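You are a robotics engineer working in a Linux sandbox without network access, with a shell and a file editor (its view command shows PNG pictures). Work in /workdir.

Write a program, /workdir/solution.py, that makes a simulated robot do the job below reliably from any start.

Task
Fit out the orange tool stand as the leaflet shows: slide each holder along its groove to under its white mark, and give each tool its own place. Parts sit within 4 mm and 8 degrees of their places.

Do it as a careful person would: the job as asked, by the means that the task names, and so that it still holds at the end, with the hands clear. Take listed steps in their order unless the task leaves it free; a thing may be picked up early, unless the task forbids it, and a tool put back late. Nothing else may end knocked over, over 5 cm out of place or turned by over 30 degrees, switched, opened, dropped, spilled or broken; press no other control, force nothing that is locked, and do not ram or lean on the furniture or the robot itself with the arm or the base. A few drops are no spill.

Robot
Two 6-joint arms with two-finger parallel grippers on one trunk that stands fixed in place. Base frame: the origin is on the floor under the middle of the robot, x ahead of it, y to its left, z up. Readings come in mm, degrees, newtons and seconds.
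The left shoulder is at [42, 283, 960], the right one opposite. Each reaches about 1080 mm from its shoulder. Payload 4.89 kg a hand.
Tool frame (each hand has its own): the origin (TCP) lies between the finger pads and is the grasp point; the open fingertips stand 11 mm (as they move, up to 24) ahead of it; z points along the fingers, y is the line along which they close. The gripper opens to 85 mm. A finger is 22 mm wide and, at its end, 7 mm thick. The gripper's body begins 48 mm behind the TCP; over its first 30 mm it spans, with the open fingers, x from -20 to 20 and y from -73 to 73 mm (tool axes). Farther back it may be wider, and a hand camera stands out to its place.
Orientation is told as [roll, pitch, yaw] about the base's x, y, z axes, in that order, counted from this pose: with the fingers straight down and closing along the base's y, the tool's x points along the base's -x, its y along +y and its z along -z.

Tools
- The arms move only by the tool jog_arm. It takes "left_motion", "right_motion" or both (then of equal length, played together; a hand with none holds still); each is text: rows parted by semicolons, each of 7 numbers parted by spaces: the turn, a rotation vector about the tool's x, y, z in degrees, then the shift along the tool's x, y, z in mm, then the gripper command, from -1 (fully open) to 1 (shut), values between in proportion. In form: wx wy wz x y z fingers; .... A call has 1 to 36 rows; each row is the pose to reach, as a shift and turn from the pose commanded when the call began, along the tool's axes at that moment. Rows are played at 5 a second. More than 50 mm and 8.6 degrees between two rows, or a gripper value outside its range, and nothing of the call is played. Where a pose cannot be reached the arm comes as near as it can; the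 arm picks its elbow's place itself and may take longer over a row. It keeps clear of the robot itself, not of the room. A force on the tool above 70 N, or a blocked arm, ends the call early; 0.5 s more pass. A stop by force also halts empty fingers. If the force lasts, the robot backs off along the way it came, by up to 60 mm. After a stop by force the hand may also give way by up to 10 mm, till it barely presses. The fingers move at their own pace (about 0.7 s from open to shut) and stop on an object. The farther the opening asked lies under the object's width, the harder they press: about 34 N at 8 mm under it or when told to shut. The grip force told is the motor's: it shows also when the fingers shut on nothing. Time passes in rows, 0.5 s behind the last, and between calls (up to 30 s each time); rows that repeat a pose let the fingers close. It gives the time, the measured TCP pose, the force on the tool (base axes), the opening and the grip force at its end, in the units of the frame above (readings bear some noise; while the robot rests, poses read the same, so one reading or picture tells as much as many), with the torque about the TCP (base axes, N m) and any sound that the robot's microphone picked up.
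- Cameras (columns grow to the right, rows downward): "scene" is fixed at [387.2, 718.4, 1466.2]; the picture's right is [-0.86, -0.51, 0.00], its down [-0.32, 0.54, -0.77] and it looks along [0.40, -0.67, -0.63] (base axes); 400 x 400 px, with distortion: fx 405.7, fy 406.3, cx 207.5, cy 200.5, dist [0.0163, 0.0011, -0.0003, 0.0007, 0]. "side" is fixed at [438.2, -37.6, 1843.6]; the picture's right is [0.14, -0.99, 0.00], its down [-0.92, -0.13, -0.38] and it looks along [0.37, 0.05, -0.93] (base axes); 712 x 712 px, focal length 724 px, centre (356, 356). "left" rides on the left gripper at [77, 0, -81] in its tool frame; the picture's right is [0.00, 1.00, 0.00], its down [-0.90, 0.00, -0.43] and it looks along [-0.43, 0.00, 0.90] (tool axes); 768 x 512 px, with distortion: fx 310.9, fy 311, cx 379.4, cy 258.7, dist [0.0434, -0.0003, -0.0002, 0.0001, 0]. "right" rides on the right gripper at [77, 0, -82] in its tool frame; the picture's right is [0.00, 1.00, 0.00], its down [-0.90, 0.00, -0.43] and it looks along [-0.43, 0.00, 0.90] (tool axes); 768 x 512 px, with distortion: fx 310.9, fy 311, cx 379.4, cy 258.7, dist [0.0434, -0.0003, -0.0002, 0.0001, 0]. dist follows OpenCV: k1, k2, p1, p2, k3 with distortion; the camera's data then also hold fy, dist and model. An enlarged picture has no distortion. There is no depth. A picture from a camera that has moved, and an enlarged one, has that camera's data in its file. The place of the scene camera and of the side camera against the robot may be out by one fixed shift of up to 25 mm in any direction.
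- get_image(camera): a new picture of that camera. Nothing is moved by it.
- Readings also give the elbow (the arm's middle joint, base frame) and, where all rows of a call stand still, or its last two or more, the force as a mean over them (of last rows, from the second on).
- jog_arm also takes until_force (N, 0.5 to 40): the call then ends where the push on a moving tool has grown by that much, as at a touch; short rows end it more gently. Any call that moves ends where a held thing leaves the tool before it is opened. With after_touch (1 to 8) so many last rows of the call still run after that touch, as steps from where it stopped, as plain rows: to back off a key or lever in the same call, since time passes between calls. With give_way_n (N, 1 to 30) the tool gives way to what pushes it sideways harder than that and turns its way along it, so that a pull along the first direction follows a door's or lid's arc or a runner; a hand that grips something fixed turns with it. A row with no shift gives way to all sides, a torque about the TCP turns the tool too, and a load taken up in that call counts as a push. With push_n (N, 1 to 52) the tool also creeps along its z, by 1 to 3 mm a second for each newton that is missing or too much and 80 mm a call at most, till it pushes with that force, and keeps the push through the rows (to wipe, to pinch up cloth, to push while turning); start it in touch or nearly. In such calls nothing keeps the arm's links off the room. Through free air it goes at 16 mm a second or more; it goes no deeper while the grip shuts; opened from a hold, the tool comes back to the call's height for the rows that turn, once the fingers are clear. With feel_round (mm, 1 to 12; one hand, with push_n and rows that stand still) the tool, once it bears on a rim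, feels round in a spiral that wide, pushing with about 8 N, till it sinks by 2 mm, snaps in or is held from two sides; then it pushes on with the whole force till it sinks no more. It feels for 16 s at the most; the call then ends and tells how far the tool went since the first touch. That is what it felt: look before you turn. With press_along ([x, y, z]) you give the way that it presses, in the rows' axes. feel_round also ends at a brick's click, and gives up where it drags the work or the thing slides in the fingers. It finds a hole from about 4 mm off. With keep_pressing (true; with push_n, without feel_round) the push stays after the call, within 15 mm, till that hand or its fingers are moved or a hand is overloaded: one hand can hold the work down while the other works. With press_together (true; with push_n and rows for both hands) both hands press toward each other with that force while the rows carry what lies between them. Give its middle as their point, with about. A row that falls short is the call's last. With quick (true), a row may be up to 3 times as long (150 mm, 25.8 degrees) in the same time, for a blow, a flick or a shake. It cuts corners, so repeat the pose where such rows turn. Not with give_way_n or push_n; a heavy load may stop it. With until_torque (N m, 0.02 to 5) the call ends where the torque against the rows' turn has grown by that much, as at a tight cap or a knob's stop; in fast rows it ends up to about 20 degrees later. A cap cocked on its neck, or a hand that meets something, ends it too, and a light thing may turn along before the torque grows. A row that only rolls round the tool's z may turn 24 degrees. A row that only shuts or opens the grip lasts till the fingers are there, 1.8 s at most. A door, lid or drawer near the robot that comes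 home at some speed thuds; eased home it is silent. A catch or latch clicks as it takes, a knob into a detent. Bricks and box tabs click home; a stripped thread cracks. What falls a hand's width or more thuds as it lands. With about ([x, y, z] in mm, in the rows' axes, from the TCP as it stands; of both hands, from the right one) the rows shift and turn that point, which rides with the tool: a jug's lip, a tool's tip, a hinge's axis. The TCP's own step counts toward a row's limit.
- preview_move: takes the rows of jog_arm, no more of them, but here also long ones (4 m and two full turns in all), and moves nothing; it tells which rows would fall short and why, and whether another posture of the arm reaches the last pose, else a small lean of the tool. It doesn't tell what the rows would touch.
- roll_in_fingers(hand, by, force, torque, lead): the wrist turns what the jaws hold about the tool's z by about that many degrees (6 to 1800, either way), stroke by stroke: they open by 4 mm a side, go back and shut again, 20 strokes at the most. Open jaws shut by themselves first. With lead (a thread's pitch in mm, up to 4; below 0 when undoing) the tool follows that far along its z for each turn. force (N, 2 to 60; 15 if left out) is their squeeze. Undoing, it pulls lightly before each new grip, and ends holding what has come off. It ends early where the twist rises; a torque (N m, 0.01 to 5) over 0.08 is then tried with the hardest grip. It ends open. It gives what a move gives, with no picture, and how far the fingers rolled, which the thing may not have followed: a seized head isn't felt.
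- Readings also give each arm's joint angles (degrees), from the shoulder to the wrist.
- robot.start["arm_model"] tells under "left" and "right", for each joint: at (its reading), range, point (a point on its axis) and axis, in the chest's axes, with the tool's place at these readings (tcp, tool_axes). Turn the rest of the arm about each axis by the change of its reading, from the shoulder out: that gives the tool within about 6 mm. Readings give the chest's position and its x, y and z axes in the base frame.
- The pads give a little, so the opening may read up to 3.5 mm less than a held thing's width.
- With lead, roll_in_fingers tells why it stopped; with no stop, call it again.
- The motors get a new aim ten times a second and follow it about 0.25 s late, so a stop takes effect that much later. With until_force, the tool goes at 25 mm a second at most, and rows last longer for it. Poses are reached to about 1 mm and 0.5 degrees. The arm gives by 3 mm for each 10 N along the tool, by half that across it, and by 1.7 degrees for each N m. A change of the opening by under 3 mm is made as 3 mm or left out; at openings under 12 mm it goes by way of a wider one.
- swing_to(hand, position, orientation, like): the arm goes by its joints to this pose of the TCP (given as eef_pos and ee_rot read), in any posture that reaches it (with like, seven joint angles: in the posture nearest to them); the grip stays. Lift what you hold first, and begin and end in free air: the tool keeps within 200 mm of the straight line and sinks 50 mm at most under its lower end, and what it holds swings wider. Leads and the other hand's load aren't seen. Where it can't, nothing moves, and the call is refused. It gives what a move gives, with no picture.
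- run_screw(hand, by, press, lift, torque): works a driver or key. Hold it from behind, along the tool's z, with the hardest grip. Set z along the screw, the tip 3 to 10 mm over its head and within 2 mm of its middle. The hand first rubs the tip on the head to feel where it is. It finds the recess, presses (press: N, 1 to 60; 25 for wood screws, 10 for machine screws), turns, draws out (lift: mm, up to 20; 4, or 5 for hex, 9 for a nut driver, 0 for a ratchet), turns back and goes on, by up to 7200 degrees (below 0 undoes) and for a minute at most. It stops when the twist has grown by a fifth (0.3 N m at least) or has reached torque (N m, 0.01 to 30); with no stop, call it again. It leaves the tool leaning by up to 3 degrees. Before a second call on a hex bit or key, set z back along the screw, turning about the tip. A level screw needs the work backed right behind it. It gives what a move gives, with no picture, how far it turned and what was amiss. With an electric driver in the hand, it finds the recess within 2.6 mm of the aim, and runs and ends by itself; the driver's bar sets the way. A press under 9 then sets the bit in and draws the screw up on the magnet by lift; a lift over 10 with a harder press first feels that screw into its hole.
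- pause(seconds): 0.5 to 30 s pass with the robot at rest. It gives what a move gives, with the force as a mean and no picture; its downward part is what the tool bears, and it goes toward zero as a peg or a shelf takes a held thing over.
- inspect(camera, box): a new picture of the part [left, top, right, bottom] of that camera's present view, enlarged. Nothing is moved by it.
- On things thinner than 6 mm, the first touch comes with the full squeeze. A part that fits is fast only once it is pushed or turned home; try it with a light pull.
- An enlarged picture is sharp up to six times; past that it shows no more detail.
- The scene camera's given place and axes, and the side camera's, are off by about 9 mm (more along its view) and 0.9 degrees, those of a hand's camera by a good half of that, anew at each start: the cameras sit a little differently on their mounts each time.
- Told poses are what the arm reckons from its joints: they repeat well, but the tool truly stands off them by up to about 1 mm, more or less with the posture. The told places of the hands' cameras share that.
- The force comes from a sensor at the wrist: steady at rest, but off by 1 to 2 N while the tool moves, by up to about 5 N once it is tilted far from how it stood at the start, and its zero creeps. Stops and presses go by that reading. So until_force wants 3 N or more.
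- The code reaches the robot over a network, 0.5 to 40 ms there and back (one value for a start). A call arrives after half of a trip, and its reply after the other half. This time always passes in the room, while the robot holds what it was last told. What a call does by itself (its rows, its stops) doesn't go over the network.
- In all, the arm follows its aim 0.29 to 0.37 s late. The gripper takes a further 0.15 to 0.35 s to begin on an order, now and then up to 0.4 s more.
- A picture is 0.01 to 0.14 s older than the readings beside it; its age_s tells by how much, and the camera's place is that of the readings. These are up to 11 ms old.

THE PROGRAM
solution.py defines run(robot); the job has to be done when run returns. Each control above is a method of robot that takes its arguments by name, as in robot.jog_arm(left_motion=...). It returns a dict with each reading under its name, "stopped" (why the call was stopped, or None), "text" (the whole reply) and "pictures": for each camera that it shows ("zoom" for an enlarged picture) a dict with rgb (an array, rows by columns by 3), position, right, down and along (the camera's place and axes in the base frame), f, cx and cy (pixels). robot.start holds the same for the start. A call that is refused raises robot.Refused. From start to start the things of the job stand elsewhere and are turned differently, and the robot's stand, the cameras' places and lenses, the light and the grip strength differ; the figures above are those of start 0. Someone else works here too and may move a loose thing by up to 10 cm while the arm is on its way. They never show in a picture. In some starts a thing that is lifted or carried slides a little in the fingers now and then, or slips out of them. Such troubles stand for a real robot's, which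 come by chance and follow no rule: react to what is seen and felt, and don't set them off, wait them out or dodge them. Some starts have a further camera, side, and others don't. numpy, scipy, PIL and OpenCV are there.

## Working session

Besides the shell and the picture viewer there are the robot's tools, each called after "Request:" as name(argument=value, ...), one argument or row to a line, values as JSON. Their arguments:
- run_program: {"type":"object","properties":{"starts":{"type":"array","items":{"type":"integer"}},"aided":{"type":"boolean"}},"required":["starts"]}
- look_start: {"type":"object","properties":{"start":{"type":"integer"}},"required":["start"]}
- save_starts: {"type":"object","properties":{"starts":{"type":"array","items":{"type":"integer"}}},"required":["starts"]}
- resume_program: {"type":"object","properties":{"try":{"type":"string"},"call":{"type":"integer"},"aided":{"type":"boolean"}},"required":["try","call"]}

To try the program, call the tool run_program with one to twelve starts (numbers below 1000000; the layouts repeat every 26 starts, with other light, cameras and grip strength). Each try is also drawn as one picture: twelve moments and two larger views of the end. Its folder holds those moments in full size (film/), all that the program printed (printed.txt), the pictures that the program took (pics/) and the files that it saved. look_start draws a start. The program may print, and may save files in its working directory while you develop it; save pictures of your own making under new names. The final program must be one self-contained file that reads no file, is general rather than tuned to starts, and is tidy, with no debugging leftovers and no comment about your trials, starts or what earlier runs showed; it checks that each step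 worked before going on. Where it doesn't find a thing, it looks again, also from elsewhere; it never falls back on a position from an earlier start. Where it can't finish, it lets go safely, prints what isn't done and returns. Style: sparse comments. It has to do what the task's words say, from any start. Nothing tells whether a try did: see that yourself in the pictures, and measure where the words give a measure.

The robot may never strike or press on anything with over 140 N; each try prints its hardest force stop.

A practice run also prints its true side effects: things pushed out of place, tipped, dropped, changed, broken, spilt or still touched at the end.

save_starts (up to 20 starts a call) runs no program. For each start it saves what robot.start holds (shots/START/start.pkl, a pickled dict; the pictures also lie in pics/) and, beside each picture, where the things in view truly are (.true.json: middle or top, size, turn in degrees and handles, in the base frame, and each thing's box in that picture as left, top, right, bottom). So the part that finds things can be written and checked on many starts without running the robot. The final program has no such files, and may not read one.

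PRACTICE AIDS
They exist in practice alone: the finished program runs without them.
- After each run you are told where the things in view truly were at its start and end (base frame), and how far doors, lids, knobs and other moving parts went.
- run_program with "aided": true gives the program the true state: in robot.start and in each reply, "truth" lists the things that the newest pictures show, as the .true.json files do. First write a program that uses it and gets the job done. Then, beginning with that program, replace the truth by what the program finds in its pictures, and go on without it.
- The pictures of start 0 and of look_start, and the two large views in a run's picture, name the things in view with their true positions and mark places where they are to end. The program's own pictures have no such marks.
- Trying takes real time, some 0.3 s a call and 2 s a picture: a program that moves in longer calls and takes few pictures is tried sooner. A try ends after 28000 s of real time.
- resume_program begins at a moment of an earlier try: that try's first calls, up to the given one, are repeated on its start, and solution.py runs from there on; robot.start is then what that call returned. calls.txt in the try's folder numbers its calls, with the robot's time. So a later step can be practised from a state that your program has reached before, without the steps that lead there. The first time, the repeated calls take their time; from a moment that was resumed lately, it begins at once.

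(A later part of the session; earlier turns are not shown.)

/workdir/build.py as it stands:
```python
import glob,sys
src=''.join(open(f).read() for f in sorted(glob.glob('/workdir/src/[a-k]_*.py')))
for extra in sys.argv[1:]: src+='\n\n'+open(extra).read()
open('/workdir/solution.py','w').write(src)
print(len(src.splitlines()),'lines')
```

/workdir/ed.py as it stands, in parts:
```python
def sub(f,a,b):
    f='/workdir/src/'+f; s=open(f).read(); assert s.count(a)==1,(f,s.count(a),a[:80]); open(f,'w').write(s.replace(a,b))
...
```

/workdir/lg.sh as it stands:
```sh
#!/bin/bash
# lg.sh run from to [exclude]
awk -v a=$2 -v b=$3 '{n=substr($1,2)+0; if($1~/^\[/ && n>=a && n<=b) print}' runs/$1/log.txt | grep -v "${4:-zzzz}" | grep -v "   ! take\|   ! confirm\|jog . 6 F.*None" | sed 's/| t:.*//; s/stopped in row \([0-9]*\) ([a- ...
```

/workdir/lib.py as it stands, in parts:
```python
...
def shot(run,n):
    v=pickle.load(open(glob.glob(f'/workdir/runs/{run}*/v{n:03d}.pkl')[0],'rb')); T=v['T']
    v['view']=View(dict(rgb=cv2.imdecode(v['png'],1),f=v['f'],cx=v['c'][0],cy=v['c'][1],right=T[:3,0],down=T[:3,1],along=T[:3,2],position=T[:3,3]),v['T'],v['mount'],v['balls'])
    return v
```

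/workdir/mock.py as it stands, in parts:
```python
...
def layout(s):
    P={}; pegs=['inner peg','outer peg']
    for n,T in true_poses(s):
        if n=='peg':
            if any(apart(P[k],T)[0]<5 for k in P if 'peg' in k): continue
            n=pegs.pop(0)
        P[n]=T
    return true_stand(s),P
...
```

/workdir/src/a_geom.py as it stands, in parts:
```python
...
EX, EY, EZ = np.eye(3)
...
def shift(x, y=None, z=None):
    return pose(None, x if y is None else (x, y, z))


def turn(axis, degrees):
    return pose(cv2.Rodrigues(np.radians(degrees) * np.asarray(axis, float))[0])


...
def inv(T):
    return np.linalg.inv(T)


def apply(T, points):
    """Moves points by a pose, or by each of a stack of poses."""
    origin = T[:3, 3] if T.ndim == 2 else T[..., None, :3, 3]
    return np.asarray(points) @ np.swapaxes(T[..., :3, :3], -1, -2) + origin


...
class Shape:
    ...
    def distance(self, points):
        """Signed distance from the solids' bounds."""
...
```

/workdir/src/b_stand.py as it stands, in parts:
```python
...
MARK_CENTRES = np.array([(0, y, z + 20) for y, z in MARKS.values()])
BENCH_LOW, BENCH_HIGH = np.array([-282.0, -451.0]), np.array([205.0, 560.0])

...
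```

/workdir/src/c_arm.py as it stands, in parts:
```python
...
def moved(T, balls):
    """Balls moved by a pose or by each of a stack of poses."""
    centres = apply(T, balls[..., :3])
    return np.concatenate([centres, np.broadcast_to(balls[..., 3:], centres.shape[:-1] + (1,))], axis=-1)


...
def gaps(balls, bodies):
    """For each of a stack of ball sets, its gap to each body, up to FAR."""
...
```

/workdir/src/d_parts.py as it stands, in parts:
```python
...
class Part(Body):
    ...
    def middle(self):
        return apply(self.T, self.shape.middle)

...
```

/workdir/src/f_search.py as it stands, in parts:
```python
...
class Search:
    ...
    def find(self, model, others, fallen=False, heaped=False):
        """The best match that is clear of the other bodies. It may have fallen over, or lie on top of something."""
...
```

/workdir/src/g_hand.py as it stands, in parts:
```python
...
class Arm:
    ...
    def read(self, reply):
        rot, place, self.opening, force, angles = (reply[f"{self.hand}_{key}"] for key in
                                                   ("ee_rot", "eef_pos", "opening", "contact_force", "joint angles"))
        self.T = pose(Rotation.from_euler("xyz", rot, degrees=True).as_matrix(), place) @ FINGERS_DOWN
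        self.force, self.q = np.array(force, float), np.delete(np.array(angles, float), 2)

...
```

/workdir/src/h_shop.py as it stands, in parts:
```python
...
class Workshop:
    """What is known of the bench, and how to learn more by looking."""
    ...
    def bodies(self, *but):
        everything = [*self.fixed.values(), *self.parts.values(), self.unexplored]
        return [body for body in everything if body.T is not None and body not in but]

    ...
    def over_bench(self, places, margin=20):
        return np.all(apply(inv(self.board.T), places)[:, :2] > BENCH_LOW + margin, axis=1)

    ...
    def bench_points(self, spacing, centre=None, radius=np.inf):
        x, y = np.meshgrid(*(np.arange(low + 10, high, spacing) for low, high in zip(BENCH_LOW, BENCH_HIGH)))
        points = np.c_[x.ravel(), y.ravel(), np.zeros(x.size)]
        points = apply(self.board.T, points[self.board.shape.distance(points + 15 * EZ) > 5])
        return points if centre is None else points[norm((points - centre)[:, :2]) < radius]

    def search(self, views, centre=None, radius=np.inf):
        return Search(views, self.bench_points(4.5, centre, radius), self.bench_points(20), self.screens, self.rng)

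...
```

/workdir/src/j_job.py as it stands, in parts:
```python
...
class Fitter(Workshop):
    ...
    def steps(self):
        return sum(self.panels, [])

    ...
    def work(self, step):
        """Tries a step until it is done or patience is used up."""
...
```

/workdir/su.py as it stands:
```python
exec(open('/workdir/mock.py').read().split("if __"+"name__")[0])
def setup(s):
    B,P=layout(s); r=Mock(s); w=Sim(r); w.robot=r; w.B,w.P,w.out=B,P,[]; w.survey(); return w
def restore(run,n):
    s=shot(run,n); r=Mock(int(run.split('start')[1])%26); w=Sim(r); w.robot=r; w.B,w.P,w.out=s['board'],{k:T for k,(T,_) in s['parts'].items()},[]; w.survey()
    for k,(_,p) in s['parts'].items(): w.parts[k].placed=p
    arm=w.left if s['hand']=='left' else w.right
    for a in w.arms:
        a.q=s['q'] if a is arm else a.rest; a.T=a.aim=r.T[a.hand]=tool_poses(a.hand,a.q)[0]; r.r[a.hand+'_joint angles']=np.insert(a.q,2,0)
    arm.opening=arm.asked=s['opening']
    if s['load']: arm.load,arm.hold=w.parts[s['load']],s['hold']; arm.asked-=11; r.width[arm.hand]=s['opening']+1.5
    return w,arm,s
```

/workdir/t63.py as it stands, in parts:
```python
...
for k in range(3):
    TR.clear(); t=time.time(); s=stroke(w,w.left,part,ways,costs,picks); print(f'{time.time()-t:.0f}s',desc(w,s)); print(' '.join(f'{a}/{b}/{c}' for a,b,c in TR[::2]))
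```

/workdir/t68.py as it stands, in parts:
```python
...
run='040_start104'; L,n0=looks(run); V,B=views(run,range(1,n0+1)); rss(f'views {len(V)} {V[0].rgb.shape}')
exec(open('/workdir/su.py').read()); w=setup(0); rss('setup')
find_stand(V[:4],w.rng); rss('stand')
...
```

```bash
cd /workdir; ./lg.sh 041_start155 225 271 "look\|jog" | cut -c1-170;  ./lg.sh 041_start155 730 775 "look\|jog\|   find" | cut -c1-170
```

```text
[231 grasped right 23.9 [-1. 1.4 -1.4]
[231 held 23.9 [-1. 1.4 -1.4]
[231 bring
[232 at z [-0.49 -0.52 -0.69] x [0.49 0.49 -0.72]
[233 hold [-0.4 -0.74 0.64 0.5 -0.25 0.17] 38 0.67 best 0.69/84
[233 board [0.6 0.94 0.43] 0.68/515
[233 holder walnut rack -0.8 1 0.68 best 0.68/159
[238 let_go silver centre [-27.43 72.73 78.18]
[242 board [-0.26 0.41 0.08] 0.79/490
[242 holder walnut rack -0.1 1 0.75 best 0.75/138
[242 check silver centre [-0.08 -0.03 1.09] [1.09 0.91] 0.81/49
[242 DO beech rack
[242 take beech rack right cost 5.3 w 70.0 z [-0.01 -0.01 -1. ] x [0.48 -0.88 0. ]
[245 find beech rack 0.84
[245 confirm beech rack [-0.01 -0.17 -0.01 0.03 0.29 0.03] 0.89
[252 grasped right 69.9 [0.2 0. -1.2]
[252 held 69.9 [0.2 0. -1.2]
[253 hold [0.82 -2.63 0.18 0.44 0.2 0.19] 2 0.77 best 0.77/258
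[253 handover right [10.39 39.71 70.3 62.08 107.07 -5.98] cost 38.3 [-23.6 60.8 13.47] [0. -0.97 -0.26] [26.04 54.95 109.96 250.76 42.83 -13
[254 ! arrived the beech rack left the fingers
[254 ! do the beech rack left the fingers
[254 DO beech rack
[254 seek beech rack
[256 find beech rack 0.09
[258 find beech rack 0.08
[258 find beech rack 0.08
[260 find beech rack 0.08
[260 find beech rack 0.08
[262 find beech rack 0.22
[264 find beech rack 0.33
[271 find beech rack 0.75
[271 found beech rack [1033.71 -632.89 750.15] [-162.46 -40.4 -43.08 158.81 384.62 42.28]
[271 nudge beech rack [-162.46 -40.4 -43.08 158.81 384.62 42.28]
[271 stroke left None
[271 stroke right None
[271 stroke left None
[271 stroke right cost -22.9 way [-88. -16. 0.] tip [194. 391. 20.]->[46. 363. 20.] z [0.51 0.31 -0.8 ] rake [-0.24 0.23 -0.94] []
[271 take blue tool right cost 1.3 w 24.6 z [0.01 -0.71 -0.71] x [0.01 -0.71 0.71]
[734 hold [1.37 -7.19 0.73 3.53 0.38 -0.4 ] 2 0.77 best 0.77/146
[734 set_down
[736 hold [-0.6 0.49 -0.75 -0.68 -0.18 0.87] 2 0.79 best 0.79/146
[738 let_go blue tool [-165.28 372.59 10.74]
[740 put blue tool [1027.08 -315.46 750.21] [86.73 -28.31 -28.31 -165.08 372.31 10.65]
[740 seek beech rack
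[749 found beech rack [936.55 -488.6 749.89] [-173.81 -1.22 -45.69 14.93 285.99 42.02]
[749 take beech rack right cost 24.7 w 70.0 z [-0.03 0.26 -0.96] x [-0.03 0.96 0.26]
[752 confirm beech rack [-0.05 -0.04 0.09 0.44 -0.03 -0.17] 0.91
[759 grasped right 69.9 [0.2 0.3 0.2]
[759 held 69.9 [0.2 0.3 0.2]
[760 hold [-1.21 -0.07 0.52 0.25 -0.22 -0.5 ] 2 0.93 best 0.93/238
[760 handover right [-5.12 46.56 62.22 38.67 82.35 78.28] cost 38.6 [-41.86 30.86 10.85] [0.71 -0.71 0. ] [50.05 25.39 103.59 182.93 101.25 
[762 hold [-0.02 -0.04 -0.02 0.04 -0.03 -0.08] 2 0.90 best 0.90/237
[768 grasped left 22.1 [-3.9 -5. -0.3]
[768 let_go beech rack [-203.59 -74.57 223.72]
[772 hold [-0.04 0.02 0.47 -0.49 -0.19 -0.86] 2 0.77 best 0.77/114
[772 handover left [39.42 71.89 67.54 221.81 71.64 -6.78] cost 14.8 [-38.68 -52.68 10.85] [0.71 0.71 -0. ] [-13.59 13.99 93.71 105.91 81.48 
[775 hold [-0.44 0. -0.29 -0.24 0.1 0.73] 2 0.71 best 0.71/114
```

View /workdir/runs/041_start155/film.png

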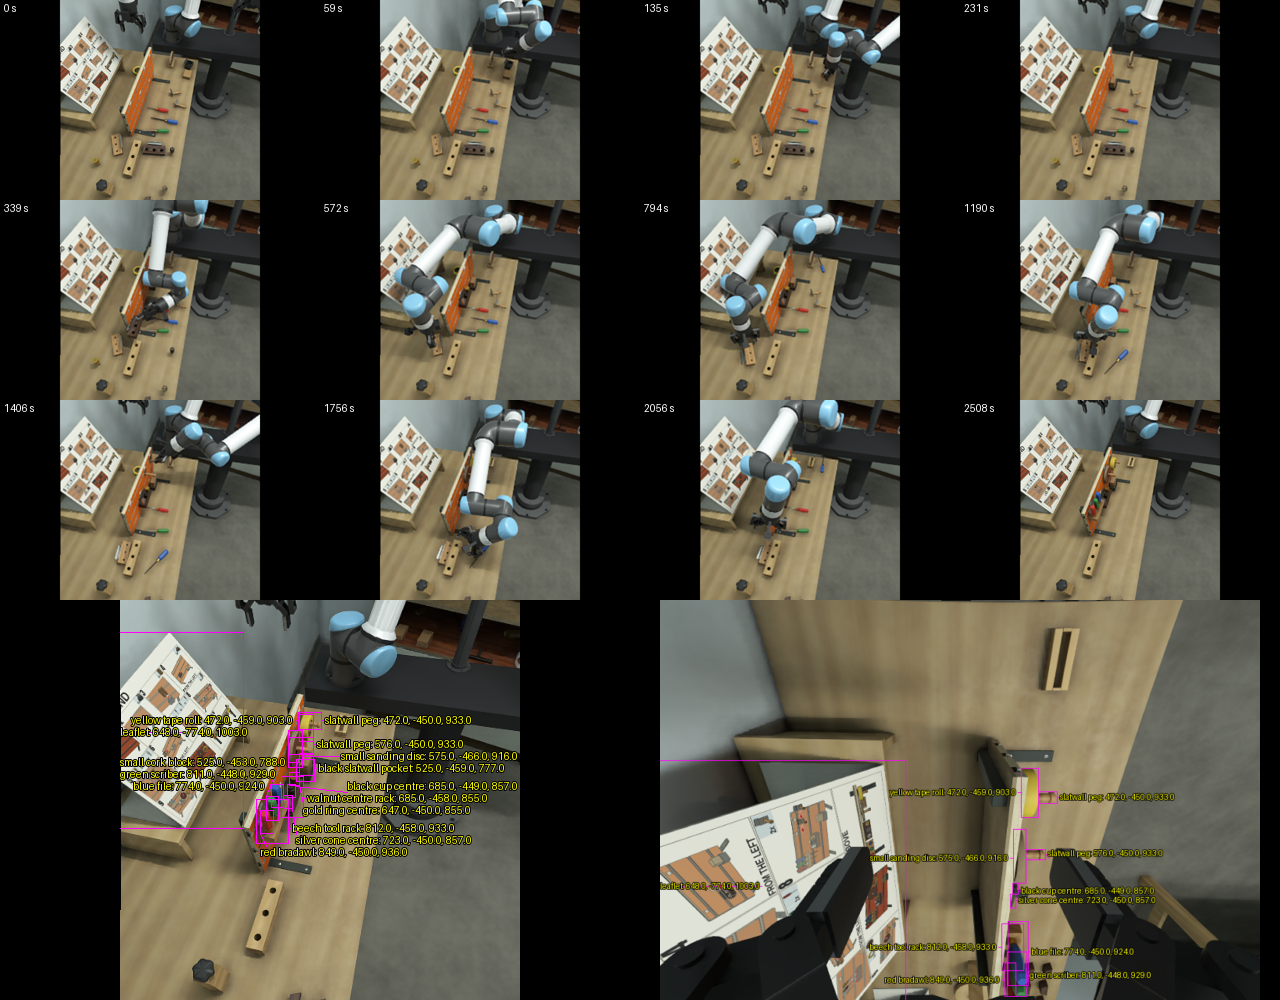

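```bash
cd /workdir; cp -r src src_bak_041; cat > /tmp/e.py <<'EOF'
from ed import *
sub('src/h_shop.py', '''        x, y = np.meshgrid(*(np.arange(low + 10, high, spacing) for low, high in zip(BENCH_LOW, BENCH_HIGH)))
        points = np.c_[x.ravel(), y.ravel(), np.zeros(x.size)]
        points = apply(self.board.T, points[self.board.shape.distance(points + 15 * EZ) > 5])
''', '''        """Where parts are laid out, and after the survey also where they may have strayed to."""
        limits = zip(BENCH_LOW, BENCH_HIGH + STRAY * (self.unexplored.T is None))
        x, y = np.meshgrid(*(np.arange(low + 10, high, spacing) for low, high in limits))
        points = np.c_[x.ravel(), y.ravel(), np.zeros(x.size)]
        room = np.minimum(*(self.fixed[name].shape.distance(points + 15 * EZ) for name in ("board", "shelf")))
        points = apply(self.board.T, points[room > 5])
''')
sub('src/b_stand.py', 'BENCH_LOW, BENCH_HIGH = np.array([-282.0, -451.0]), np.array([205.0, 560.0])', 'BENCH_LOW, BENCH_HIGH, STRAY = np.array([-282.0, -451.0]), np.array([205.0, 560.0]), 120.0')
EOF
PYTHONPATH=. python3 /tmp/e.py; grep -n "BENCH_HIGH\|unexplored" src/*.py; cat lib.py ds.py | head -80
```

```text
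src/b_stand.py:11:BENCH_LOW, BENCH_HIGH = np.array([-282.0, -451.0]), np.array([205.0, 560.0])
src/h_shop.py:38:        self.unexplored = Body("unexplored bench", plain(box((-282, 411), (-451, 960), (0, 115))))
src/h_shop.py:41:        everything = [*self.fixed.values(), *self.parts.values(), self.unexplored]
src/h_shop.py:123:        self.unexplored.T = self.board.T
src/h_shop.py:144:        x, y = np.meshgrid(*(np.arange(low + 10, high, spacing) for low, high in zip(BENCH_LOW, BENCH_HIGH)))
src/h_shop.py:179:                    find = search.find(part.model, self.bodies(self.unexplored))
src/h_shop.py:181:                        fallen = search.find(part.model, self.bodies(self.unexplored), fallen=True)
src/h_shop.py:187:        self.unexplored.T = None
import glob,json,sys,time,os
for _f in sorted(glob.glob('/workdir/src/[a-k]_*.py')): exec(compile(open(_f).read(),_f,'exec'))
from mont import mont
MODELS=models(); SHAPES={k:m.shape for k,m in MODELS.items()}
np.set_printoptions(precision=2,suppress=True,linewidth=200)
def picture(f):
    j=json.load(open(f[:-4]+'.json')); j['rgb']=cv2.imread(f)[...,::-1]; return j
def overlay(view,shape,T,others=(),crop=True,size=500,flip=True):
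    im=(255*(view.rgb[...,::-1]/255.)**0.7).astype(np.uint8).copy()
    i=shape.visible(apply(inv(T),view.T[:3,3])); P=apply(T,shape.points[i]); P=P[view.shows(P,others)]
    px=view.project(P)
    lo=np.maximum(px.min(0)-15,0).astype(int) if crop and len(px) else np.zeros(2,int); hi=np.minimum(px.max(0)+15,view.size).astype(int) if crop and len(px) else view.size
    s=size/max(hi-lo); im=cv2.resize(im[lo[1]:hi[1],lo[0]:hi[0]],None,fx=s,fy=s,interpolation=cv2.INTER_CUBIC)
    for p in (px-lo+0.5)*s-0.5: cv2.circle(im,(int(p[0]*16),int(p[1]*16)),14,(0,255,0),-1,cv2.LINE_AA,4)
    return im[::-1,::-1].copy() if flip else im
def six(T): return np.r_[np.degrees(rotvec(T)),T[:3,3]]
import pickle,tr
def survey(run):
    d=pickle.load(open(glob.glob(f'/workdir/runs/{run}/survey.pkl')[0],'rb')); M=d['mounts']; V=[]
    for v in d['views']:
        T=v['told']; V.append(View(dict(rgb=cv2.imdecode(v['png'],1),f=v['f'],cx=v['c'][0],cy=v['c'][1],right=T[:3,0],down=T[:3,1],along=T[:3,2],position=T[:3,3]),T@inv(CAMERA),M[v['hand']],v['balls']))
    return V,M,d['board']
def truth(s):
    d={}
    for k in (s%26,s%26+26,s%26+52,s%26+78):
        for t in tr.truth(k):
            if not any(o['name']==t['name'] and np.abs(np.subtract(o['centre'],t['centre'])).max()<4 for o in d.values()): d[(t['name'],tuple(t['centre']))]=t
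    if s%26==5: d['x']=dict(name='silver cone centre',centre=[963,269,780],yaw=-88)
    return list(d.values())
def true_stand(s):
    t=[t for t in truth(s) if 'disc' in t['name']][0]; c=t['centre']; return shift(c[0],c[1],740)@turn(EZ,t['yaw']+90)@shift(95,365,0)
STARTS=range(26)
NAMES={'beech tool rack':'beech rack','walnut centre rack':'walnut rack','slatwall peg':'peg','black slatwall pocket':'pocket','red bradawl':'red tool','green scriber':'green tool','blue file':'blue tool','silver cone centre':'silver centre','black cup centre':'black centre','gold ring centre':'gold centre','small sanding disc':'disc','yellow tape roll':'tape','small cork block':'cork block'}
def true_poses(s,dz=0):
    out=[]
    for t in truth(s):
        n=NAMES.get(t['name'])
        if not n: continue
        R=turn(EZ,t['yaw']+90)
        if n=='peg': R=R@turn(EY,-5.4)
        if 'tool' in n: R=R@turn(EY,-90)@turn(EZ,90)
        if n=='cork block': R=R@turn(EZ,-90)@turn(EX,90)@turn(EZ,90)
        if n=='disc': R=R@turn(EY,-90)
        out.append((n,shift(np.array(t['centre'])+[0,0,dz])@R@shift(-SHAPES[n].middle)))
    return out
def support(view,shape,T,others=(),size=300,flip=True):
    im=(255*(view.rgb[...,::-1]/255.)**0.7).astype(np.uint8).copy()
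    m=Match(view,shape,T,others,1.25)
    if len(m.index)<2: return np.zeros((size,size,3),np.uint8)
    c=m.pull(apply(T,m.points),0.5)[2]; px=m.pixels
    lo=np.maximum(px.min(0)-15,0).astype(int); hi=np.minimum(px.max(0)+15,view.size).astype(int)
    s=size/max(hi-lo); im=cv2.resize(im[lo[1]:hi[1],lo[0]:hi[0]],None,fx=s,fy=s,interpolation=cv2.INTER_CUBIC)
    for p,k in zip((px-lo+0.5)*s-0.5,c): cv2.circle(im,(int(p[0]*16),int(p[1]*16)),20,(0,int(255*min(1,1.5*k)),int(255*min(1,2-2*k))),-1,cv2.LINE_AA,4)
    if flip: im=im[::-1,::-1].copy()
    cv2.putText(im,f'{m.weight@c/m.weight.sum():.2f} {m.weight.sum():.0f}',(3,14),0,0.5,(255,255,0),1)
    return im
def topview(bodies,B,balls=None,scale=0.62,label=''):
    W,H=int(1100*scale),int(560*scale); im=np.full((H,W,3),255,np.uint8)
    px=lambda P: np.int32(np.c_[(600-P[:,1])*scale,(260-P[:,0])*scale])
    for b in bodies:
        for so in b.shape.solids:
            P=apply(inv(B)@b.T,so.corners); cv2.polylines(im,[cv2.convexHull(px(P))],True,(0,0,200) if isinstance(b,Part) else (90,90,90),1,cv2.LINE_AA)
        if isinstance(b,Part): cv2.putText(im,b.name[:3],tuple(map(int,px(apply(inv(B)@b.T,b.shape.middle)[None])[0])),0,0.35,(200,0,0),1)
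    if balls is not None:
        P=apply(inv(B),balls[:,:3])
        for p,r in zip(px(P),balls[:,3]): cv2.circle(im,tuple(map(int,p)),int(r*scale),(0,160,0),1)
    cv2.putText(im,label,(3,14),0,0.5,(0,0,0),1)
    return im
def shot(run,n):
    v=pickle.load(open(glob.glob(f'/workdir/runs/{run}*/v{n:03d}.pkl')[0],'rb')); T=v['T']
    v['view']=View(dict(rgb=cv2.imdecode(v['png'],1),f=v['f'],cx=v['c'][0],cy=v['c'][1],right=T[:3,0],down=T[:3,1],along=T[:3,2],position=T[:3,3]),v['T'],v['mount'],v['balls'])
    return v
exec(open('/workdir/lib.py').read())
import re
def looks(run):
    out={}; 
    for l in open(f'/workdir/runs/{run}/log.txt'):
        m=re.match(r'\[(\d+) .*look (\d+) ',l)
        if m: out[int(m[2])]=int(m[1])
        if '] survey' in l: ns=max(out)Traceback (most recent call last):
  File "/tmp/e.py", line 2, in <module>
    sub('src/h_shop.py', '''        x, y = np.meshgrid(*(np.arange(low + 10, high, spacing) for low, high in zip(BENCH_LOW, BENCH_HIGH)))
    ~~~^^^^^^^^^^^^^^^^^^^^^^^^^^^^^^^^^^^^^^^^^^^^^^^^^^^^^^^^^^^^^^^^^^^^^^^^^^^^^^^^^^^^^^^^^^^^^^^^^^^^^^^^^^^^^^^^^^^^^^^^^^^^^^^^^^
            points = np.c_[x.ravel(), y.ravel(), np.zeros(x.size)]
            ^^^^^^^^^^^^^^^^^^^^^^^^^^^^^^^^^^^^^^^^^^^^^^^^^^^^^^
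    ...<6 lines>...
            points = apply(self.board.T, points[room > 5])
            ^^^^^^^^^^^^^^^^^^^^^^^^^^^^^^^^^^^^^^^^^^^^^^
    ''')
    ^^^^
  File "/workdir/ed.py", line 2, in sub
    f='/workdir/src/'+f; s=open(f).read(); assert s.count(a)==1,(f,s.count(a),a[:80]); open(f,'w').write(s.replace(a,b))
                           ~~~~^^^
FileNotFoundError: [Errno 2] No such file or directory: '/workdir/src/src/h_shop.py'
```

```bash
cd /workdir; sed -i "s#'src/#'#" /tmp/e.py; PYTHONPATH=. python3 /tmp/e.py; tail -n +6 ds.py; cat > t69.py <<'EOF'
exec(open('/workdir/su.py').read())
run='041_start141'
w,arm,s=restore(run,49)
part=w.parts['beech rack']; old=part.middle; part.T=None
V=[shot(run,n)['view'] for n in (49,50,51,52)]
for k in range(1,5):
    S=Workshop.search(w,V[:k],old,190); f=S.find(part.model,w.bodies(),fallen=True)
    print(k,f.score,f.agreement,None if f.T is None else apply(f.T,part.shape.middle))
part.T=f.T
t=time.time(); w.out=[]
try: w.work(w.step_of[part])
finally: print(w.out,time.time()-t, w.step_of[part].trouble)
EOF
python3 t69.py
```

```text
        m=re.match(r'\[(\d+) .*look (\d+) ',l)
        if m: out[int(m[2])]=int(m[1])
        if '] survey' in l: ns=max(out)
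    return out,ns
def views(run,ns):
    L,n0=looks(run); M={}
    for n in range(n0+1,max(L)+1):
        s=pickle.load(open(f'/workdir/runs/{run}/v{n:03d}.pkl','rb')); M.setdefault(s['hand'],s['mount']); B=s['board']
        if len(M)==2: break
    V=[]
    for n in ns:
        s=shot(run,n); s['view'].mount=M.get(s['hand'],s['mount']); s['view'].n=n; V.append(s['view'])
    return V,B
def shop(B,parts=None):
    w=Workshop.__new__(Workshop); w.rng=np.random.default_rng(1)
    w.fixed={n:Body(n,s) for n,s in furniture().items()}; w.board=w.fixed['board']
    for b in w.fixed.values(): b.T=B
    w.parts={name: Part(name, model) for kind, model in MODELS.items() for name in (("inner peg", "outer peg") if kind == "peg" else (kind,))}
    w.screens=[w.fixed[n] for n in ("board", "posts", "block", "clamp post", "shelf")]; w.unexplored=Body('u',plain(box((0,1),(0,1),(0,1))))
    for k,(T,p) in (parts or {}).items(): w.parts[k].T,w.parts[k].placed=T,p
    return w
def state(run,n): return pickle.load(open(f'/workdir/runs/{run}/v{n:03d}.pkl','rb'))['parts']
1 0.37036981097534255 0.4754517427540392 [1122.4   273.6   797.33]
2 0.59597740394886 0.7342665854242029 [1129.9   249.47  765.  ]
3 0.59597740394886 0.7342665854242029 [1129.9   249.47  765.  ]
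4 0.5877307069830294 0.7357727888373271 [1129.22  249.64  766.02]
['beech:l19', '>[-187  350]', 'beech:l2', 'push'] 8.700840473175049 None
```

```bash
cd /workdir; nproc; cat > t70.py <<'EOF'
exec(open('/workdir/su.py').read())
rng=np.random.default_rng(int(sys.argv[1]))
for s in map(int,sys.argv[2:]):
    B,P=layout(s)
    for name,T0 in P.items():
        w=setup(s); part=w.parts[name]; loc=apply(inv(B),part.middle)
        if name=='disc' or (loc[0]<40 and part.middle[0]<950): continue
        step=w.step_of[part]
        for e in w.steps[:w.steps.index(step)]: e.part.T,e.part.placed=e.goal,True
        for trial in range(2):
            for _ in range(100):
                a=rng.uniform(0,2*np.pi); d=rng.uniform(60,100)*np.array([np.cos(a),np.sin(a),0])
                T=shift(part.middle+d)@turn(EZ,rng.uniform(-20,20))@shift(-part.middle)@T0
                if gaps(moved(T,part.model.balls)[None],w.bodies(part,w.fixed['bench'])).min()>8 and w.over_bench(apply(T,[part.shape.middle]),40): break
            v=setup(s); p=v.parts[name]; st=v.step_of[p]
            for e in v.steps[:v.steps.index(st)]: e.part.T,e.part.placed=e.goal,True
            p.T=T; t=time.time(); v.out=[]
            v.work(st)
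            print(s,name,loc[:2].astype(int),'->',apply(inv(B),apply(T,p.shape.middle))[:2].astype(int),f'{time.time()-t:.0f}s','OK' if p.placed else 'FAIL',' '.join(v.out)[:200],flush=True)
EOF
OMP_NUM_THREADS=1 nohup python3 t70.py 1 0 2 3 4 6 7 8 9 10 11 12 13 14 16 17 19 20 21 22 23 18 24 25 15 1 5 > /tmp/t70.txt 2>&1 &
python3 build.py dev_log.py; sleep 60; cat /tmp/t70.txt
```

```text
2
2654 lines
3 pocket [  96 -266] -> [  -1 -273] 4s OK pocket:r3 >[-209 -245] pocket:r4
3 pocket [  96 -266] -> [ 164 -288] 4s OK pocket:r4 >[-222 -256] pocket:r4
3 black centre [ 39 370] -> [ 74 302] 1s OK black:l5
3 black centre [ 39 370] -> [127 385] 1s OK black:l5
4 pocket [ 102 -286] -> [ 122 -218] 14s OK cork:r1 >[-227 -168] pocket:r9 >[-159 -240] pocket:r3
4 pocket [ 102 -286] -> [  86 -208] 18s OK cork:r1 >[-227 -198] pocket:r14 >[-142 -263] pocket:r4
4 gold centre [121 299] -> [207 277] 2s OK gold:l6
4 gold centre [121 299] -> [109 364] 2s OK gold:l2
```

Request:
run_program(
  starts=[141,147,149,151,152,153,130,132,133,170],
)

```text
start 141: the program ran to its end; ended at 1029 s after 480 calls; force stops 0; side effects: none; picture: runs/042_start141/film.png
truly, at the start (base frame, mm): beech tool rack middle [1050.0, 280.0, 766.0], turned 122.0 degrees; walnut centre rack middle [690.0, 353.0, 766.0], turned 38.0 degrees; slatwall peg middle [785.0, -172.0, 763.0], turned -82.0 degrees; slatwall peg middle [808.0, -109.0, 763.0], turned -104.0 degrees; black slatwall pocket middle [685.0, -228.0, 766.0], turned -19.0 degrees; red bradawl middle [687.0, -29.0, 751.0], turned -91.0 degrees; green scriber middle [715.0, 123.0, 751.0], turned -88.0 degrees; blue file middle [737.0, 52.0, 751.0], turned -77.0 degrees; silver cone centre middle [707.0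, 221.0, 780.0], turned -141.0 degrees; black cup centre middle [627.0, 182.0, 779.0], turned 164.0 degrees; gold ring centre middle [854.0, 63.0, 777.0], turned 138.0 degrees; small sanding disc middle [783.0, -415.0, 795.0], turned -90.0 degrees; yellow tape roll middle [665.0, -383.0, 752.0], turned -53.0 degrees; small cork block middle [846.0, -340.0, 754.0], turned 15.0 degrees
truly, at the end (base frame, mm): beech tool rack middle [859.0, 112.0, 933.0], turned -90.0 degrees; walnut centre rack middle [859.0, -15.0, 855.0], turned -90.0 degrees; slatwall peg middle [850.0, -228.0, 933.0], turned -90.0 degrees; slatwall peg middle [850.0, -125.0, 933.0], turned -90.0 degrees; black slatwall pocket middle [859.0, -175.0, 777.0], turned -90.0 degrees; red bradawl middle [848.0, 152.0, 936.0], turned 93.0 degrees; green scriber middle [849.0, 113.0, 929.0], turned 89.0 degrees; blue file middle [849.0, 74.0, 924.0], turned 88.0 degrees; silver cone centre middle [851.0, 22.0, 857.0], turned 180.0 degrees; black cup centre middle [849.0, -14.0, 857.0], turned 117.0 degrees; gold ring centre middle [851.0, -53.0, 855.0], turned 142.0 degrees; small sanding disc middle [866.0, -126.0, 916.0], turned -92.0 degrees; yellow tape roll middle [859.0, -226.0, 902.0], turned 88.0 degrees; small cork block middle [856.0, -175.0, 789.0], turned 91.0 degrees

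start 147: the program ran to its end; ended at 971 s after 466 calls; force stops 0; side effects: none; picture: runs/042_start147/film.png
truly, at the start (base frame, mm): beech tool rack middle [945.0, 141.0, 766.0], turned 124.0 degrees; walnut centre rack middle [717.0, 163.0, 766.0], turned -57.0 degrees; slatwall peg middle [803.0, -197.0, 763.0], turned -71.0 degrees; slatwall peg middle [768.0, -317.0, 763.0], turned -61.0 degrees; black slatwall pocket middle [880.0, -463.0, 766.0], turned 115.0 degrees; red bradawl middle [703.0, -123.0, 751.0], turned -97.0 degrees; green scriber middle [721.0, -6.0, 751.0], turned -89.0 degrees; blue file middle [723.0, -56.0, 751.0], turned -90.0 degrees; silver cone centre middle [726.0, 271.0, 780.0], turned -50.0 degrees; black cup centre middle [812.0, 329.0, 779.0], turned 20.0 degrees; gold ring centre middle [715.0, 51.0, 777.0], turned -4.0 degrees; small sanding disc middle [783.0, -515.0, 795.0], turned -90.0 degrees; yellow tape roll middle [680.0, -448.0, 752.0], turned 74.0 degrees; small cork block middle [792.0, -410.0, 754.0], turned 8.0 degrees
truly, at the end (base frame, mm): beech tool rack middle [859.0, 10.0, 933.0], turned -90.0 degrees; walnut centre rack middle [859.0, -115.0, 855.0], turned -90.0 degrees; slatwall peg middle [850.0, -328.0, 933.0], turned -90.0 degrees; slatwall peg middle [850.0, -226.0, 933.0], turned -90.0 degrees; black slatwall pocket middle [859.0, -274.0, 777.0], turned -90.0 degrees; red bradawl middle [848.0, 49.0, 936.0], turned 89.0 degrees; green scriber middle [849.0, 11.0, 929.0], turned 89.0 degrees; blue file middle [850.0, -29.0, 924.0], turned 91.0 degrees; silver cone centre middle [850.0, -77.0, 857.0], turned -174.0 degrees; black cup centre middle [849.0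, -115.0, 857.0], turned -45.0 degrees; gold ring centre middle [851.0, -152.0, 855.0], turned -5.0 degrees; small sanding disc middle [865.0, -227.0, 916.0], turned -91.0 degrees; yellow tape roll middle [858.0, -329.0, 902.0], turned -86.0 degrees; small cork block middle [857.0, -275.0, 789.0], turned -90.0 degrees

start 149: the program ran to its end; ended at 963 s after 462 calls; force stops 0; side effects: none; picture: runs/042_start149/film.png
truly, at the start (base frame, mm): beech tool rack middle [750.0, 401.0, 766.0], turned -84.0 degrees; walnut centre rack middle [644.0, 334.0, 766.0], turned -87.0 degrees; slatwall peg middle [785.0, -99.0, 763.0], turned -124.0 degrees; slatwall peg middle [664.0, -78.0, 763.0], turned -68.0 degrees; black slatwall pocket middle [663.0, -235.0, 766.0], turned 42.0 degrees; red bradawl middle [705.0, 28.0, 751.0], turned -82.0 degrees; green scriber middle [721.0, 150.0, 751.0], turned -87.0 degrees; blue file middle [737.0, 89.0, 751.0], turned -93.0 degrees; silver cone centre middle [733.0, 243.0, 780.0], turned -4.0 degrees; black cup centre middle [808.0, -11.0, 779.0], turned -81.0 degrees; gold ring centre middle [956.0, 263.0, 777.0], turned 40.0 degrees; small sanding disc middle [783.0, -365.0, 795.0], turned -90.0 degrees; yellow tape roll middle [664.0, -359.0, 752.0], turned -82.0 degrees; small cork block middle [893.0, -277.0, 754.0], turned 8.0 degrees
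truly, at the end (base frame, mm): beech tool rack middle [859.0, 159.0, 933.0], turned -90.0 degrees; walnut centre rack middle [859.0, 35.0, 855.0], turned -90.0 degrees; slatwall peg middle [850.0, -178.0, 933.0], turned -90.0 degrees; slatwall peg middle [850.0, -75.0, 933.0], turned -90.0 degrees; black slatwall pocket middle [859.0, -124.0, 777.0], turned -90.0 degrees; red bradawl middle [849.0, 198.0, 936.0], turned 88.0 degrees; green scriber middle [849.0, 161.0, 929.0], turned 89.0 degrees; blue file middle [849.0, 123.0, 924.0], turned 90.0 degrees; silver cone centre middle [850.0, 73.0, 857.0], turned -39.0 degrees; black cup centre middle [851.0, 34.0, 857.0], turned -122.0 degrees; gold ring centre middle [851.0, -3.0, 855.0], turned 121.0 degrees; small sanding disc middle [866.0, -75.0, 916.0], turned 90.0 degrees; yellow tape roll middle [860.0, -178.0, 903.0], turned 90.0 degrees; small cork block middle [856.0, -124.0, 789.0], turned 91.0 degrees

start 151: the program ran to its end; ended at 1116 s after 502 calls; force stops 0; side effects: none; picture: runs/042_start151/film.png
truly, at the start (base frame, mm): beech tool rack middle [1023.0, 73.0, 766.0], turned -10.0 degrees; walnut centre rack middle [713.0, 140.0, 766.0], turned -133.0 degrees; slatwall peg middle [696.0, -180.0, 763.0], turned -75.0 degrees; slatwall peg middle [693.0, -272.0, 763.0], turned -118.0 degrees; black slatwall pocket middle [803.0, -245.0, 766.0], turned -167.0 degrees; red bradawl middle [686.0, -97.0, 751.0], turned -79.0 degrees; green scriber middle [715.0, 27.0, 751.0], turned -92.0 degrees; blue file middle [799.0, -31.0, 751.0], turned -96.0 degrees; silver cone centre middle [866.0, -151.0, 780.0], turned 9.0 degrees; black cup centre middle [815.0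, 326.0, 779.0], turned -59.0 degrees; gold ring centre middle [679.0, 259.0, 777.0], turned 132.0 degrees; small sanding disc middle [783.0, -515.0, 795.0], turned -90.0 degrees; yellow tape roll middle [662.0, -487.0, 752.0], turned -15.0 degrees; small cork block middle [899.0, -468.0, 754.0], turned 29.0 degrees
truly, at the end (base frame, mm): beech tool rack middle [859.0, 8.0, 933.0], turned -90.0 degrees; walnut centre rack middle [816.0, 74.0, 796.0], turned 75.0 degrees; slatwall peg middle [850.0, -226.0, 933.0], turned -90.0 degrees; slatwall peg middle [850.0, -328.0, 933.0], turned -90.0 degrees; black slatwall pocket middle [859.0, -275.0, 777.0], turned -90.0 degrees; red bradawl middle [849.0, 47.0, 936.0], turned 92.0 degrees; green scriber middle [849.0, 10.0, 929.0], turned 89.0 degrees; blue file middle [850.0, -29.0, 924.0], turned 149.0 degrees; silver cone centre middle [667.0, -374.0, 780.0], turned -31.0 degrees; black cup centre middle [815.0, 326.0, 779.0], turned -59.0 degrees; gold ring centre middle [679.0, 259.0, 777.0], turned 132.0 degrees; small sanding disc middle [865.0, -226.0, 916.0], turned 90.0 degrees; yellow tape roll middle [858.0, -328.0, 903.0], turned -87.0 degrees; small cork block middle [855.0, -274.0, 789.0], turned -89.0 degrees
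Not done: the walnut rack, because there is no way to take the walnut rack to its place.
Not done: the silver centre, because the walnut rack is not on the stand.
Not done: the black centre, because the walnut rack is not up.
Not done: the gold centre, because the walnut rack is not up.

start 152: the program ran to its end; ended at 1026 s after 501 calls; force stops 0; side effects: none; picture: runs/042_start152/film.png
truly, at the start (base frame, mm): beech tool rack middle [1034.0, 190.0, 766.0], turned 120.0 degrees; walnut centre rack middle [711.0, 314.0, 766.0], turned 90.0 degrees; slatwall peg middle [695.0, -69.0, 763.0], turned -92.0 degrees; slatwall peg middle [712.0, -213.0, 763.0], turned -79.0 degrees; black slatwall pocket middle [823.0, -120.0, 766.0], turned -102.0 degrees; red bradawl middle [700.0, -15.0, 751.0], turned -89.0 degrees; green scriber middle [720.0, 143.0, 751.0], turned -73.0 degrees; blue file middle [749.0, 45.0, 751.0], turned -84.0 degrees; silver cone centre middle [1063.0, 325.0, 780.0], turned -38.0 degrees; black cup centre middle [834.0, -49.0, 779.0], turned 141.0 degrees; gold ring centre middle [780.0, 372.0, 777.0], turned 155.0 degrees; small sanding disc middle [783.0, -415.0, 795.0], turned -90.0 degrees; yellow tape roll middle [894.0, -340.0, 752.0], turned 58.0 degrees; small cork block middle [671.0, -310.0, 754.0], turned -22.0 degrees
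truly, at the end (base frame, mm): beech tool rack middle [859.0, 110.0, 933.0], turned -90.0 degrees; walnut centre rack middle [859.0, -17.0, 855.0], turned -90.0 degrees; slatwall peg middle [850.0, -126.0, 933.0], turned -90.0 degrees; slatwall peg middle [850.0, -228.0, 933.0], turned -90.0 degrees; black slatwall pocket middle [859.0, -175.0, 777.0], turned -90.0 degrees; red bradawl middle [848.0, 148.0, 936.0], turned 89.0 degrees; green scriber middle [849.0, 111.0, 929.0], turned 90.0 degrees; blue file middle [851.0, 73.0, 924.0], turned 90.0 degrees; silver cone centre middle [850.0, 21.0, 857.0], turned -61.0 degrees; black cup centre middle [850.0, -17.0, 857.0], turned 119.0 degrees; gold ring centre middle [850.0, -55.0, 855.0], turned 175.0 degrees; small sanding disc middle [867.0, -127.0, 916.0], turned 90.0 degrees; yellow tape roll middle [861.0, -228.0, 903.0], turned -90.0 degrees; small cork block middle [857.0, -175.0, 789.0], turned 90.0 degrees

start 153: the program ran to its end; ended at 1121 s after 506 calls; force stops 0; side effects: none; picture: runs/042_start153/film.png
truly, at the start (base frame, mm): beech tool rack middle [812.0, 449.0, 766.0], turned -89.0 degrees; walnut centre rack middle [719.0, 359.0, 766.0], turned -81.0 degrees; slatwall peg middle [710.0, 11.0, 763.0], turned -89.0 degrees; slatwall peg middle [820.0, 5.0, 763.0], turned -124.0 degrees; black slatwall pocket middle [768.0, -119.0, 766.0], turned 157.0 degrees; red bradawl middle [816.0, 74.0, 751.0], turned -86.0 degrees; green scriber middle [768.0, 194.0, 751.0], turned -88.0 degrees; blue file middle [787.0, 144.0, 751.0], turned -96.0 degrees; silver cone centre middle [745.0, 218.0, 752.0], turned -103.0 degrees; black cup centre middle [699.0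, 258.0, 751.0], turned -112.0 degrees; gold ring centre middle [962.0, 335.0, 777.0], turned 29.0 degrees; small sanding disc middle [833.0, -315.0, 795.0], turned -90.0 degrees; yellow tape roll middle [731.0, -277.0, 752.0], turned -87.0 degrees; small cork block middle [910.0, -270.0, 754.0], turned 25.0 degrees
truly, at the end (base frame, mm): beech tool rack middle [909.0, 210.0, 933.0], turned -90.0 degrees; walnut centre rack middle [909.0, 86.0, 855.0], turned -90.0 degrees; slatwall peg middle [900.0, -128.0, 933.0], turned -90.0 degrees; slatwall peg middle [900.0, -24.0, 933.0], turned -90.0 degrees; black slatwall pocket middle [909.0, -75.0, 777.0], turned -90.0 degrees; red bradawl middle [898.0, 249.0, 936.0], turned 90.0 degrees; green scriber middle [899.0, 211.0, 929.0], turned 89.0 degrees; blue file middle [900.0, 171.0, 924.0], turned 151.0 degrees; silver cone centre middle [900.0, 124.0, 857.0], turned -28.0 degrees; black cup centre middle [900.0, 86.0, 857.0], turned 107.0 degrees; gold ring centre middle [901.0, 48.0, 855.0], turned 95.0 degrees; small sanding disc middle [914.0, -23.0, 916.0], turned -97.0 degrees; yellow tape roll middle [909.0, -127.0, 902.0], turned 89.0 degrees; small cork block middle [907.0, -75.0, 789.0], turned 90.0 degrees

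start 130: the program ran to its end; ended at 1007 s after 479 calls; force stops 0; side effects: none; picture: runs/042_start130/film.png
truly, at the start (base frame, mm): beech tool rack middle [761.0, 350.0, 766.0], turned -112.0 degrees; walnut centre rack middle [638.0, 398.0, 766.0], turned 64.0 degrees; slatwall peg middle [663.0, 13.0, 763.0], turned -105.0 degrees; slatwall peg middle [796.0, -136.0, 763.0], turned -85.0 degrees; black slatwall pocket middle [702.0, -225.0, 766.0], turned -130.0 degrees; red bradawl middle [812.0, -36.0, 751.0], turned -111.0 degrees; green scriber middle [733.0, 206.0, 751.0], turned -90.0 degrees; blue file middle [739.0, 140.0, 751.0], turned -95.0 degrees; silver cone centre middle [685.0, 251.0, 780.0], turned 176.0 degrees; black cup centre middle [904.0, 298.0, 779.0], turned 125.0 degrees; gold ring centre middle [770.0, 451.0, 777.0], turned 123.0 degrees; small sanding disc middle [783.0, -365.0, 795.0], turned -90.0 degrees; yellow tape roll middle [656.0, -357.0, 752.0], turned 137.0 degrees; small cork block middle [842.0, -245.0, 754.0], turned 3.0 degrees
truly, at the end (base frame, mm): beech tool rack middle [859.0, 160.0, 933.0], turned -90.0 degrees; walnut centre rack middle [859.0, 33.0, 855.0], turned -90.0 degrees; slatwall peg middle [850.0, -75.0, 933.0], turned -90.0 degrees; slatwall peg middle [850.0, -177.0, 933.0], turned -90.0 degrees; black slatwall pocket middle [859.0, -125.0, 777.0], turned -90.0 degrees; red bradawl middle [851.0, 199.0, 936.0], turned 90.0 degrees; green scriber middle [850.0, 160.0, 929.0], turned 90.0 degrees; blue file middle [850.0, 122.0, 924.0], turned 150.0 degrees; silver cone centre middle [850.0, 70.0, 857.0], turned 22.0 degrees; black cup centre middle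 [850.0, 33.0, 857.0], turned 97.0 degrees; gold ring centre middle [850.0, -5.0, 855.0], turned 154.0 degrees; small sanding disc middle [866.0, -76.0, 916.0], turned 90.0 degrees; yellow tape roll middle [859.0, -177.0, 903.0], turned -89.0 degrees; small cork block middle [857.0, -125.0, 789.0], turned 90.0 degrees

start 132: the program ran to its end; ended at 1057 s after 491 calls; force stops 0; side effects: none; picture: runs/042_start132/film.png
truly, at the start (base frame, mm): beech tool rack middle [757.0, 454.0, 766.0], turned -82.0 degrees; walnut centre rack middle [661.0, 457.0, 766.0], turned -79.0 degrees; slatwall peg middle [804.0, -25.0, 763.0], turned -77.0 degrees; slatwall peg middle [739.0, 62.0, 763.0], turned -71.0 degrees; black slatwall pocket middle [903.0, -183.0, 766.0], turned 162.0 degrees; red bradawl middle [703.0, 129.0, 751.0], turned -90.0 degrees; green scriber middle [722.0, 275.0, 751.0], turned -78.0 degrees; blue file middle [727.0, 193.0, 751.0], turned -97.0 degrees; silver cone centre middle [645.0, 341.0, 780.0], turned -92.0 degrees; black cup centre middle [836.0, 37.0, 779.0], turned 176.0 degrees; gold ring centre middle [912.0, 366.0, 777.0], turned 4.0 degrees; small sanding disc middle [783.0, -265.0, 795.0], turned -90.0 degrees; yellow tape roll middle [687.0, -226.0, 752.0], turned -31.0 degrees; small cork block middle [720.0, -105.0, 754.0], turned 13.0 degrees
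truly, at the end (base frame, mm): beech tool rack middle [859.0, 260.0, 933.0], turned -90.0 degrees; walnut centre rack middle [859.0, 134.0, 855.0], turned -90.0 degrees; slatwall peg middle [850.0, -78.0, 933.0], turned -90.0 degrees; slatwall peg middle [850.0, 25.0, 933.0], turned -90.0 degrees; black slatwall pocket middle [859.0, -25.0, 777.0], turned -90.0 degrees; red bradawl middle [851.0, 299.0, 936.0], turned 90.0 degrees; green scriber middle [850.0, 259.0, 929.0], turned 87.0 degrees; blue file middle [849.0, 222.0, 924.0], turned 153.0 degrees; silver cone centre middle [850.0, 171.0, 857.0], turned -174.0 degrees; black cup centre middle [850.0, 133.0, 857.0], turned 122.0 degrees; gold ring centre middle [851.0, 96.0, 855.0], turned 94.0 degrees; small sanding disc middle [866.0, 25.0, 916.0], turned -91.0 degrees; yellow tape roll middle [859.0, -76.0, 902.0], turned 81.0 degrees; small cork block middle [856.0, -26.0, 789.0], turned -91.0 degrees

start 133: the program ran to its end; ended at 913 s after 469 calls; force stops 0; side effects: none; picture: runs/042_start133/film.png
truly, at the start (base frame, mm): beech tool rack middle [813.0, 300.0, 766.0], turned 87.0 degrees; walnut centre rack middle [695.0, 327.0, 766.0], turned 76.0 degrees; slatwall peg middle [773.0, -46.0, 763.0], turned -94.0 degrees; slatwall peg middle [752.0, -164.0, 763.0], turned -74.0 degrees; black slatwall pocket middle [1024.0, -266.0, 766.0], turned 84.0 degrees; red bradawl middle [751.0, 37.0, 751.0], turned -84.0 degrees; green scriber middle [747.0, 189.0, 751.0], turned -74.0 degrees; blue file middle [801.0, 108.0, 751.0], turned -97.0 degrees; silver cone centre middle [907.0, 219.0, 780.0], turned -150.0 degrees; black cup centre middle [967.0,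 370.0, 779.0], turned -164.0 degrees; gold ring centre middle [787.0, 437.0, 777.0], turned -73.0 degrees; small sanding disc middle [833.0, -365.0, 795.0], turned -90.0 degrees; yellow tape roll middle [710.0, -362.0, 752.0], turned 3.0 degrees; small cork block middle [826.0, -258.0, 754.0], turned 9.0 degrees
truly, at the end (base frame, mm): beech tool rack middle [909.0, 161.0, 933.0], turned -90.0 degrees; walnut centre rack middle [909.0, 35.0, 855.0], turned -90.0 degrees; slatwall peg middle [900.0, -76.0, 933.0], turned -90.0 degrees; slatwall peg middle [900.0, -178.0, 933.0], turned -90.0 degrees; black slatwall pocket middle [909.0, -126.0, 777.0], turned -90.0 degrees; red bradawl middle [900.0, 199.0, 936.0], turned 121.0 degrees; green scriber middle [900.0, 162.0, 929.0], turned 89.0 degrees; blue file middle [900.0, 123.0, 924.0], turned 150.0 degrees; silver cone centre middle [901.0, 72.0, 857.0], turned 172.0 degrees; black cup centre middle [900.0, 34.0, 857.0], turned 124.0 degrees; gold ring centre middle [900.0, -3.0, 855.0], turned -71.0 degrees; small sanding disc middle [916.0, -77.0, 916.0], turned 90.0 degrees; yellow tape roll middle [909.0, -176.0, 902.0], turned 89.0 degrees; small cork block middle [905.0, -126.0, 789.0], turned -90.0 degrees

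start 170: the program ran to its end; ended at 891 s after 461 calls; force stops 0; side effects: none; picture: runs/042_start170/film.png
truly, at the start (base frame, mm): beech tool rack middle [771.0, 230.0, 766.0], turned -94.0 degrees; walnut centre rack middle [689.0, 244.0, 766.0], turned -93.0 degrees; slatwall peg middle [737.0, -75.0, 763.0], turned -93.0 degrees; slatwall peg middle [808.0, -186.0, 763.0], turned -70.0 degrees; black slatwall pocket middle [932.0, -370.0, 766.0], turned 8.0 degrees; red bradawl middle [757.0, 18.0, 751.0], turned -86.0 degrees; green scriber middle [741.0, 127.0, 751.0], turned -86.0 degrees; blue file middle [800.0, 75.0, 751.0], turned -90.0 degrees; silver cone centre middle [914.0, 92.0, 780.0], turned -18.0 degrees; black cup centre middle [808.0, 339.0, 779.0], turned -130.0 degrees; gold ring centre middle [809.0, 393.0, 777.0], turned -147.0 degrees; small sanding disc middle [833.0, -415.0, 795.0], turned -90.0 degrees; yellow tape roll middle [719.0, -346.0, 752.0], turned 140.0 degrees; small cork block middle [852.0, -292.0, 754.0], turned -4.0 degrees; walnut segment middle [710.0, 464.0, 751.0], turned -87.0 degrees
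truly, at the end (base frame, mm): beech tool rack middle [909.0, 109.0, 933.0], turned -90.0 degrees; walnut centre rack middle [909.0, -16.0, 855.0], turned -90.0 degrees; slatwall peg middle [900.0, -126.0, 933.0], turned -90.0 degrees; slatwall peg middle [900.0, -229.0, 933.0], turned -90.0 degrees; black slatwall pocket middle [909.0, -176.0, 777.0], turned -90.0 degrees; red bradawl middle [898.0, 147.0, 936.0], turned 87.0 degrees; green scriber middle [899.0, 110.0, 929.0], turned 90.0 degrees; blue file middle [900.0, 72.0, 924.0], turned 89.0 degrees; silver cone centre middle [900.0, 22.0, 857.0], turned -54.0 degrees; black cup centre middle [899.0, -15.0, 857.0], turned -163.0 degrees; gold ring centre middle [901.0, -53.0, 855.0], turned 137.0 degrees; small sanding disc middle [917.0, -127.0, 916.0], turned 90.0 degrees; yellow tape roll middle [911.0, -229.0, 903.0], turned 93.0 degrees; small cork block middle [907.0, -177.0, 789.0], turned -89.0 degrees
```

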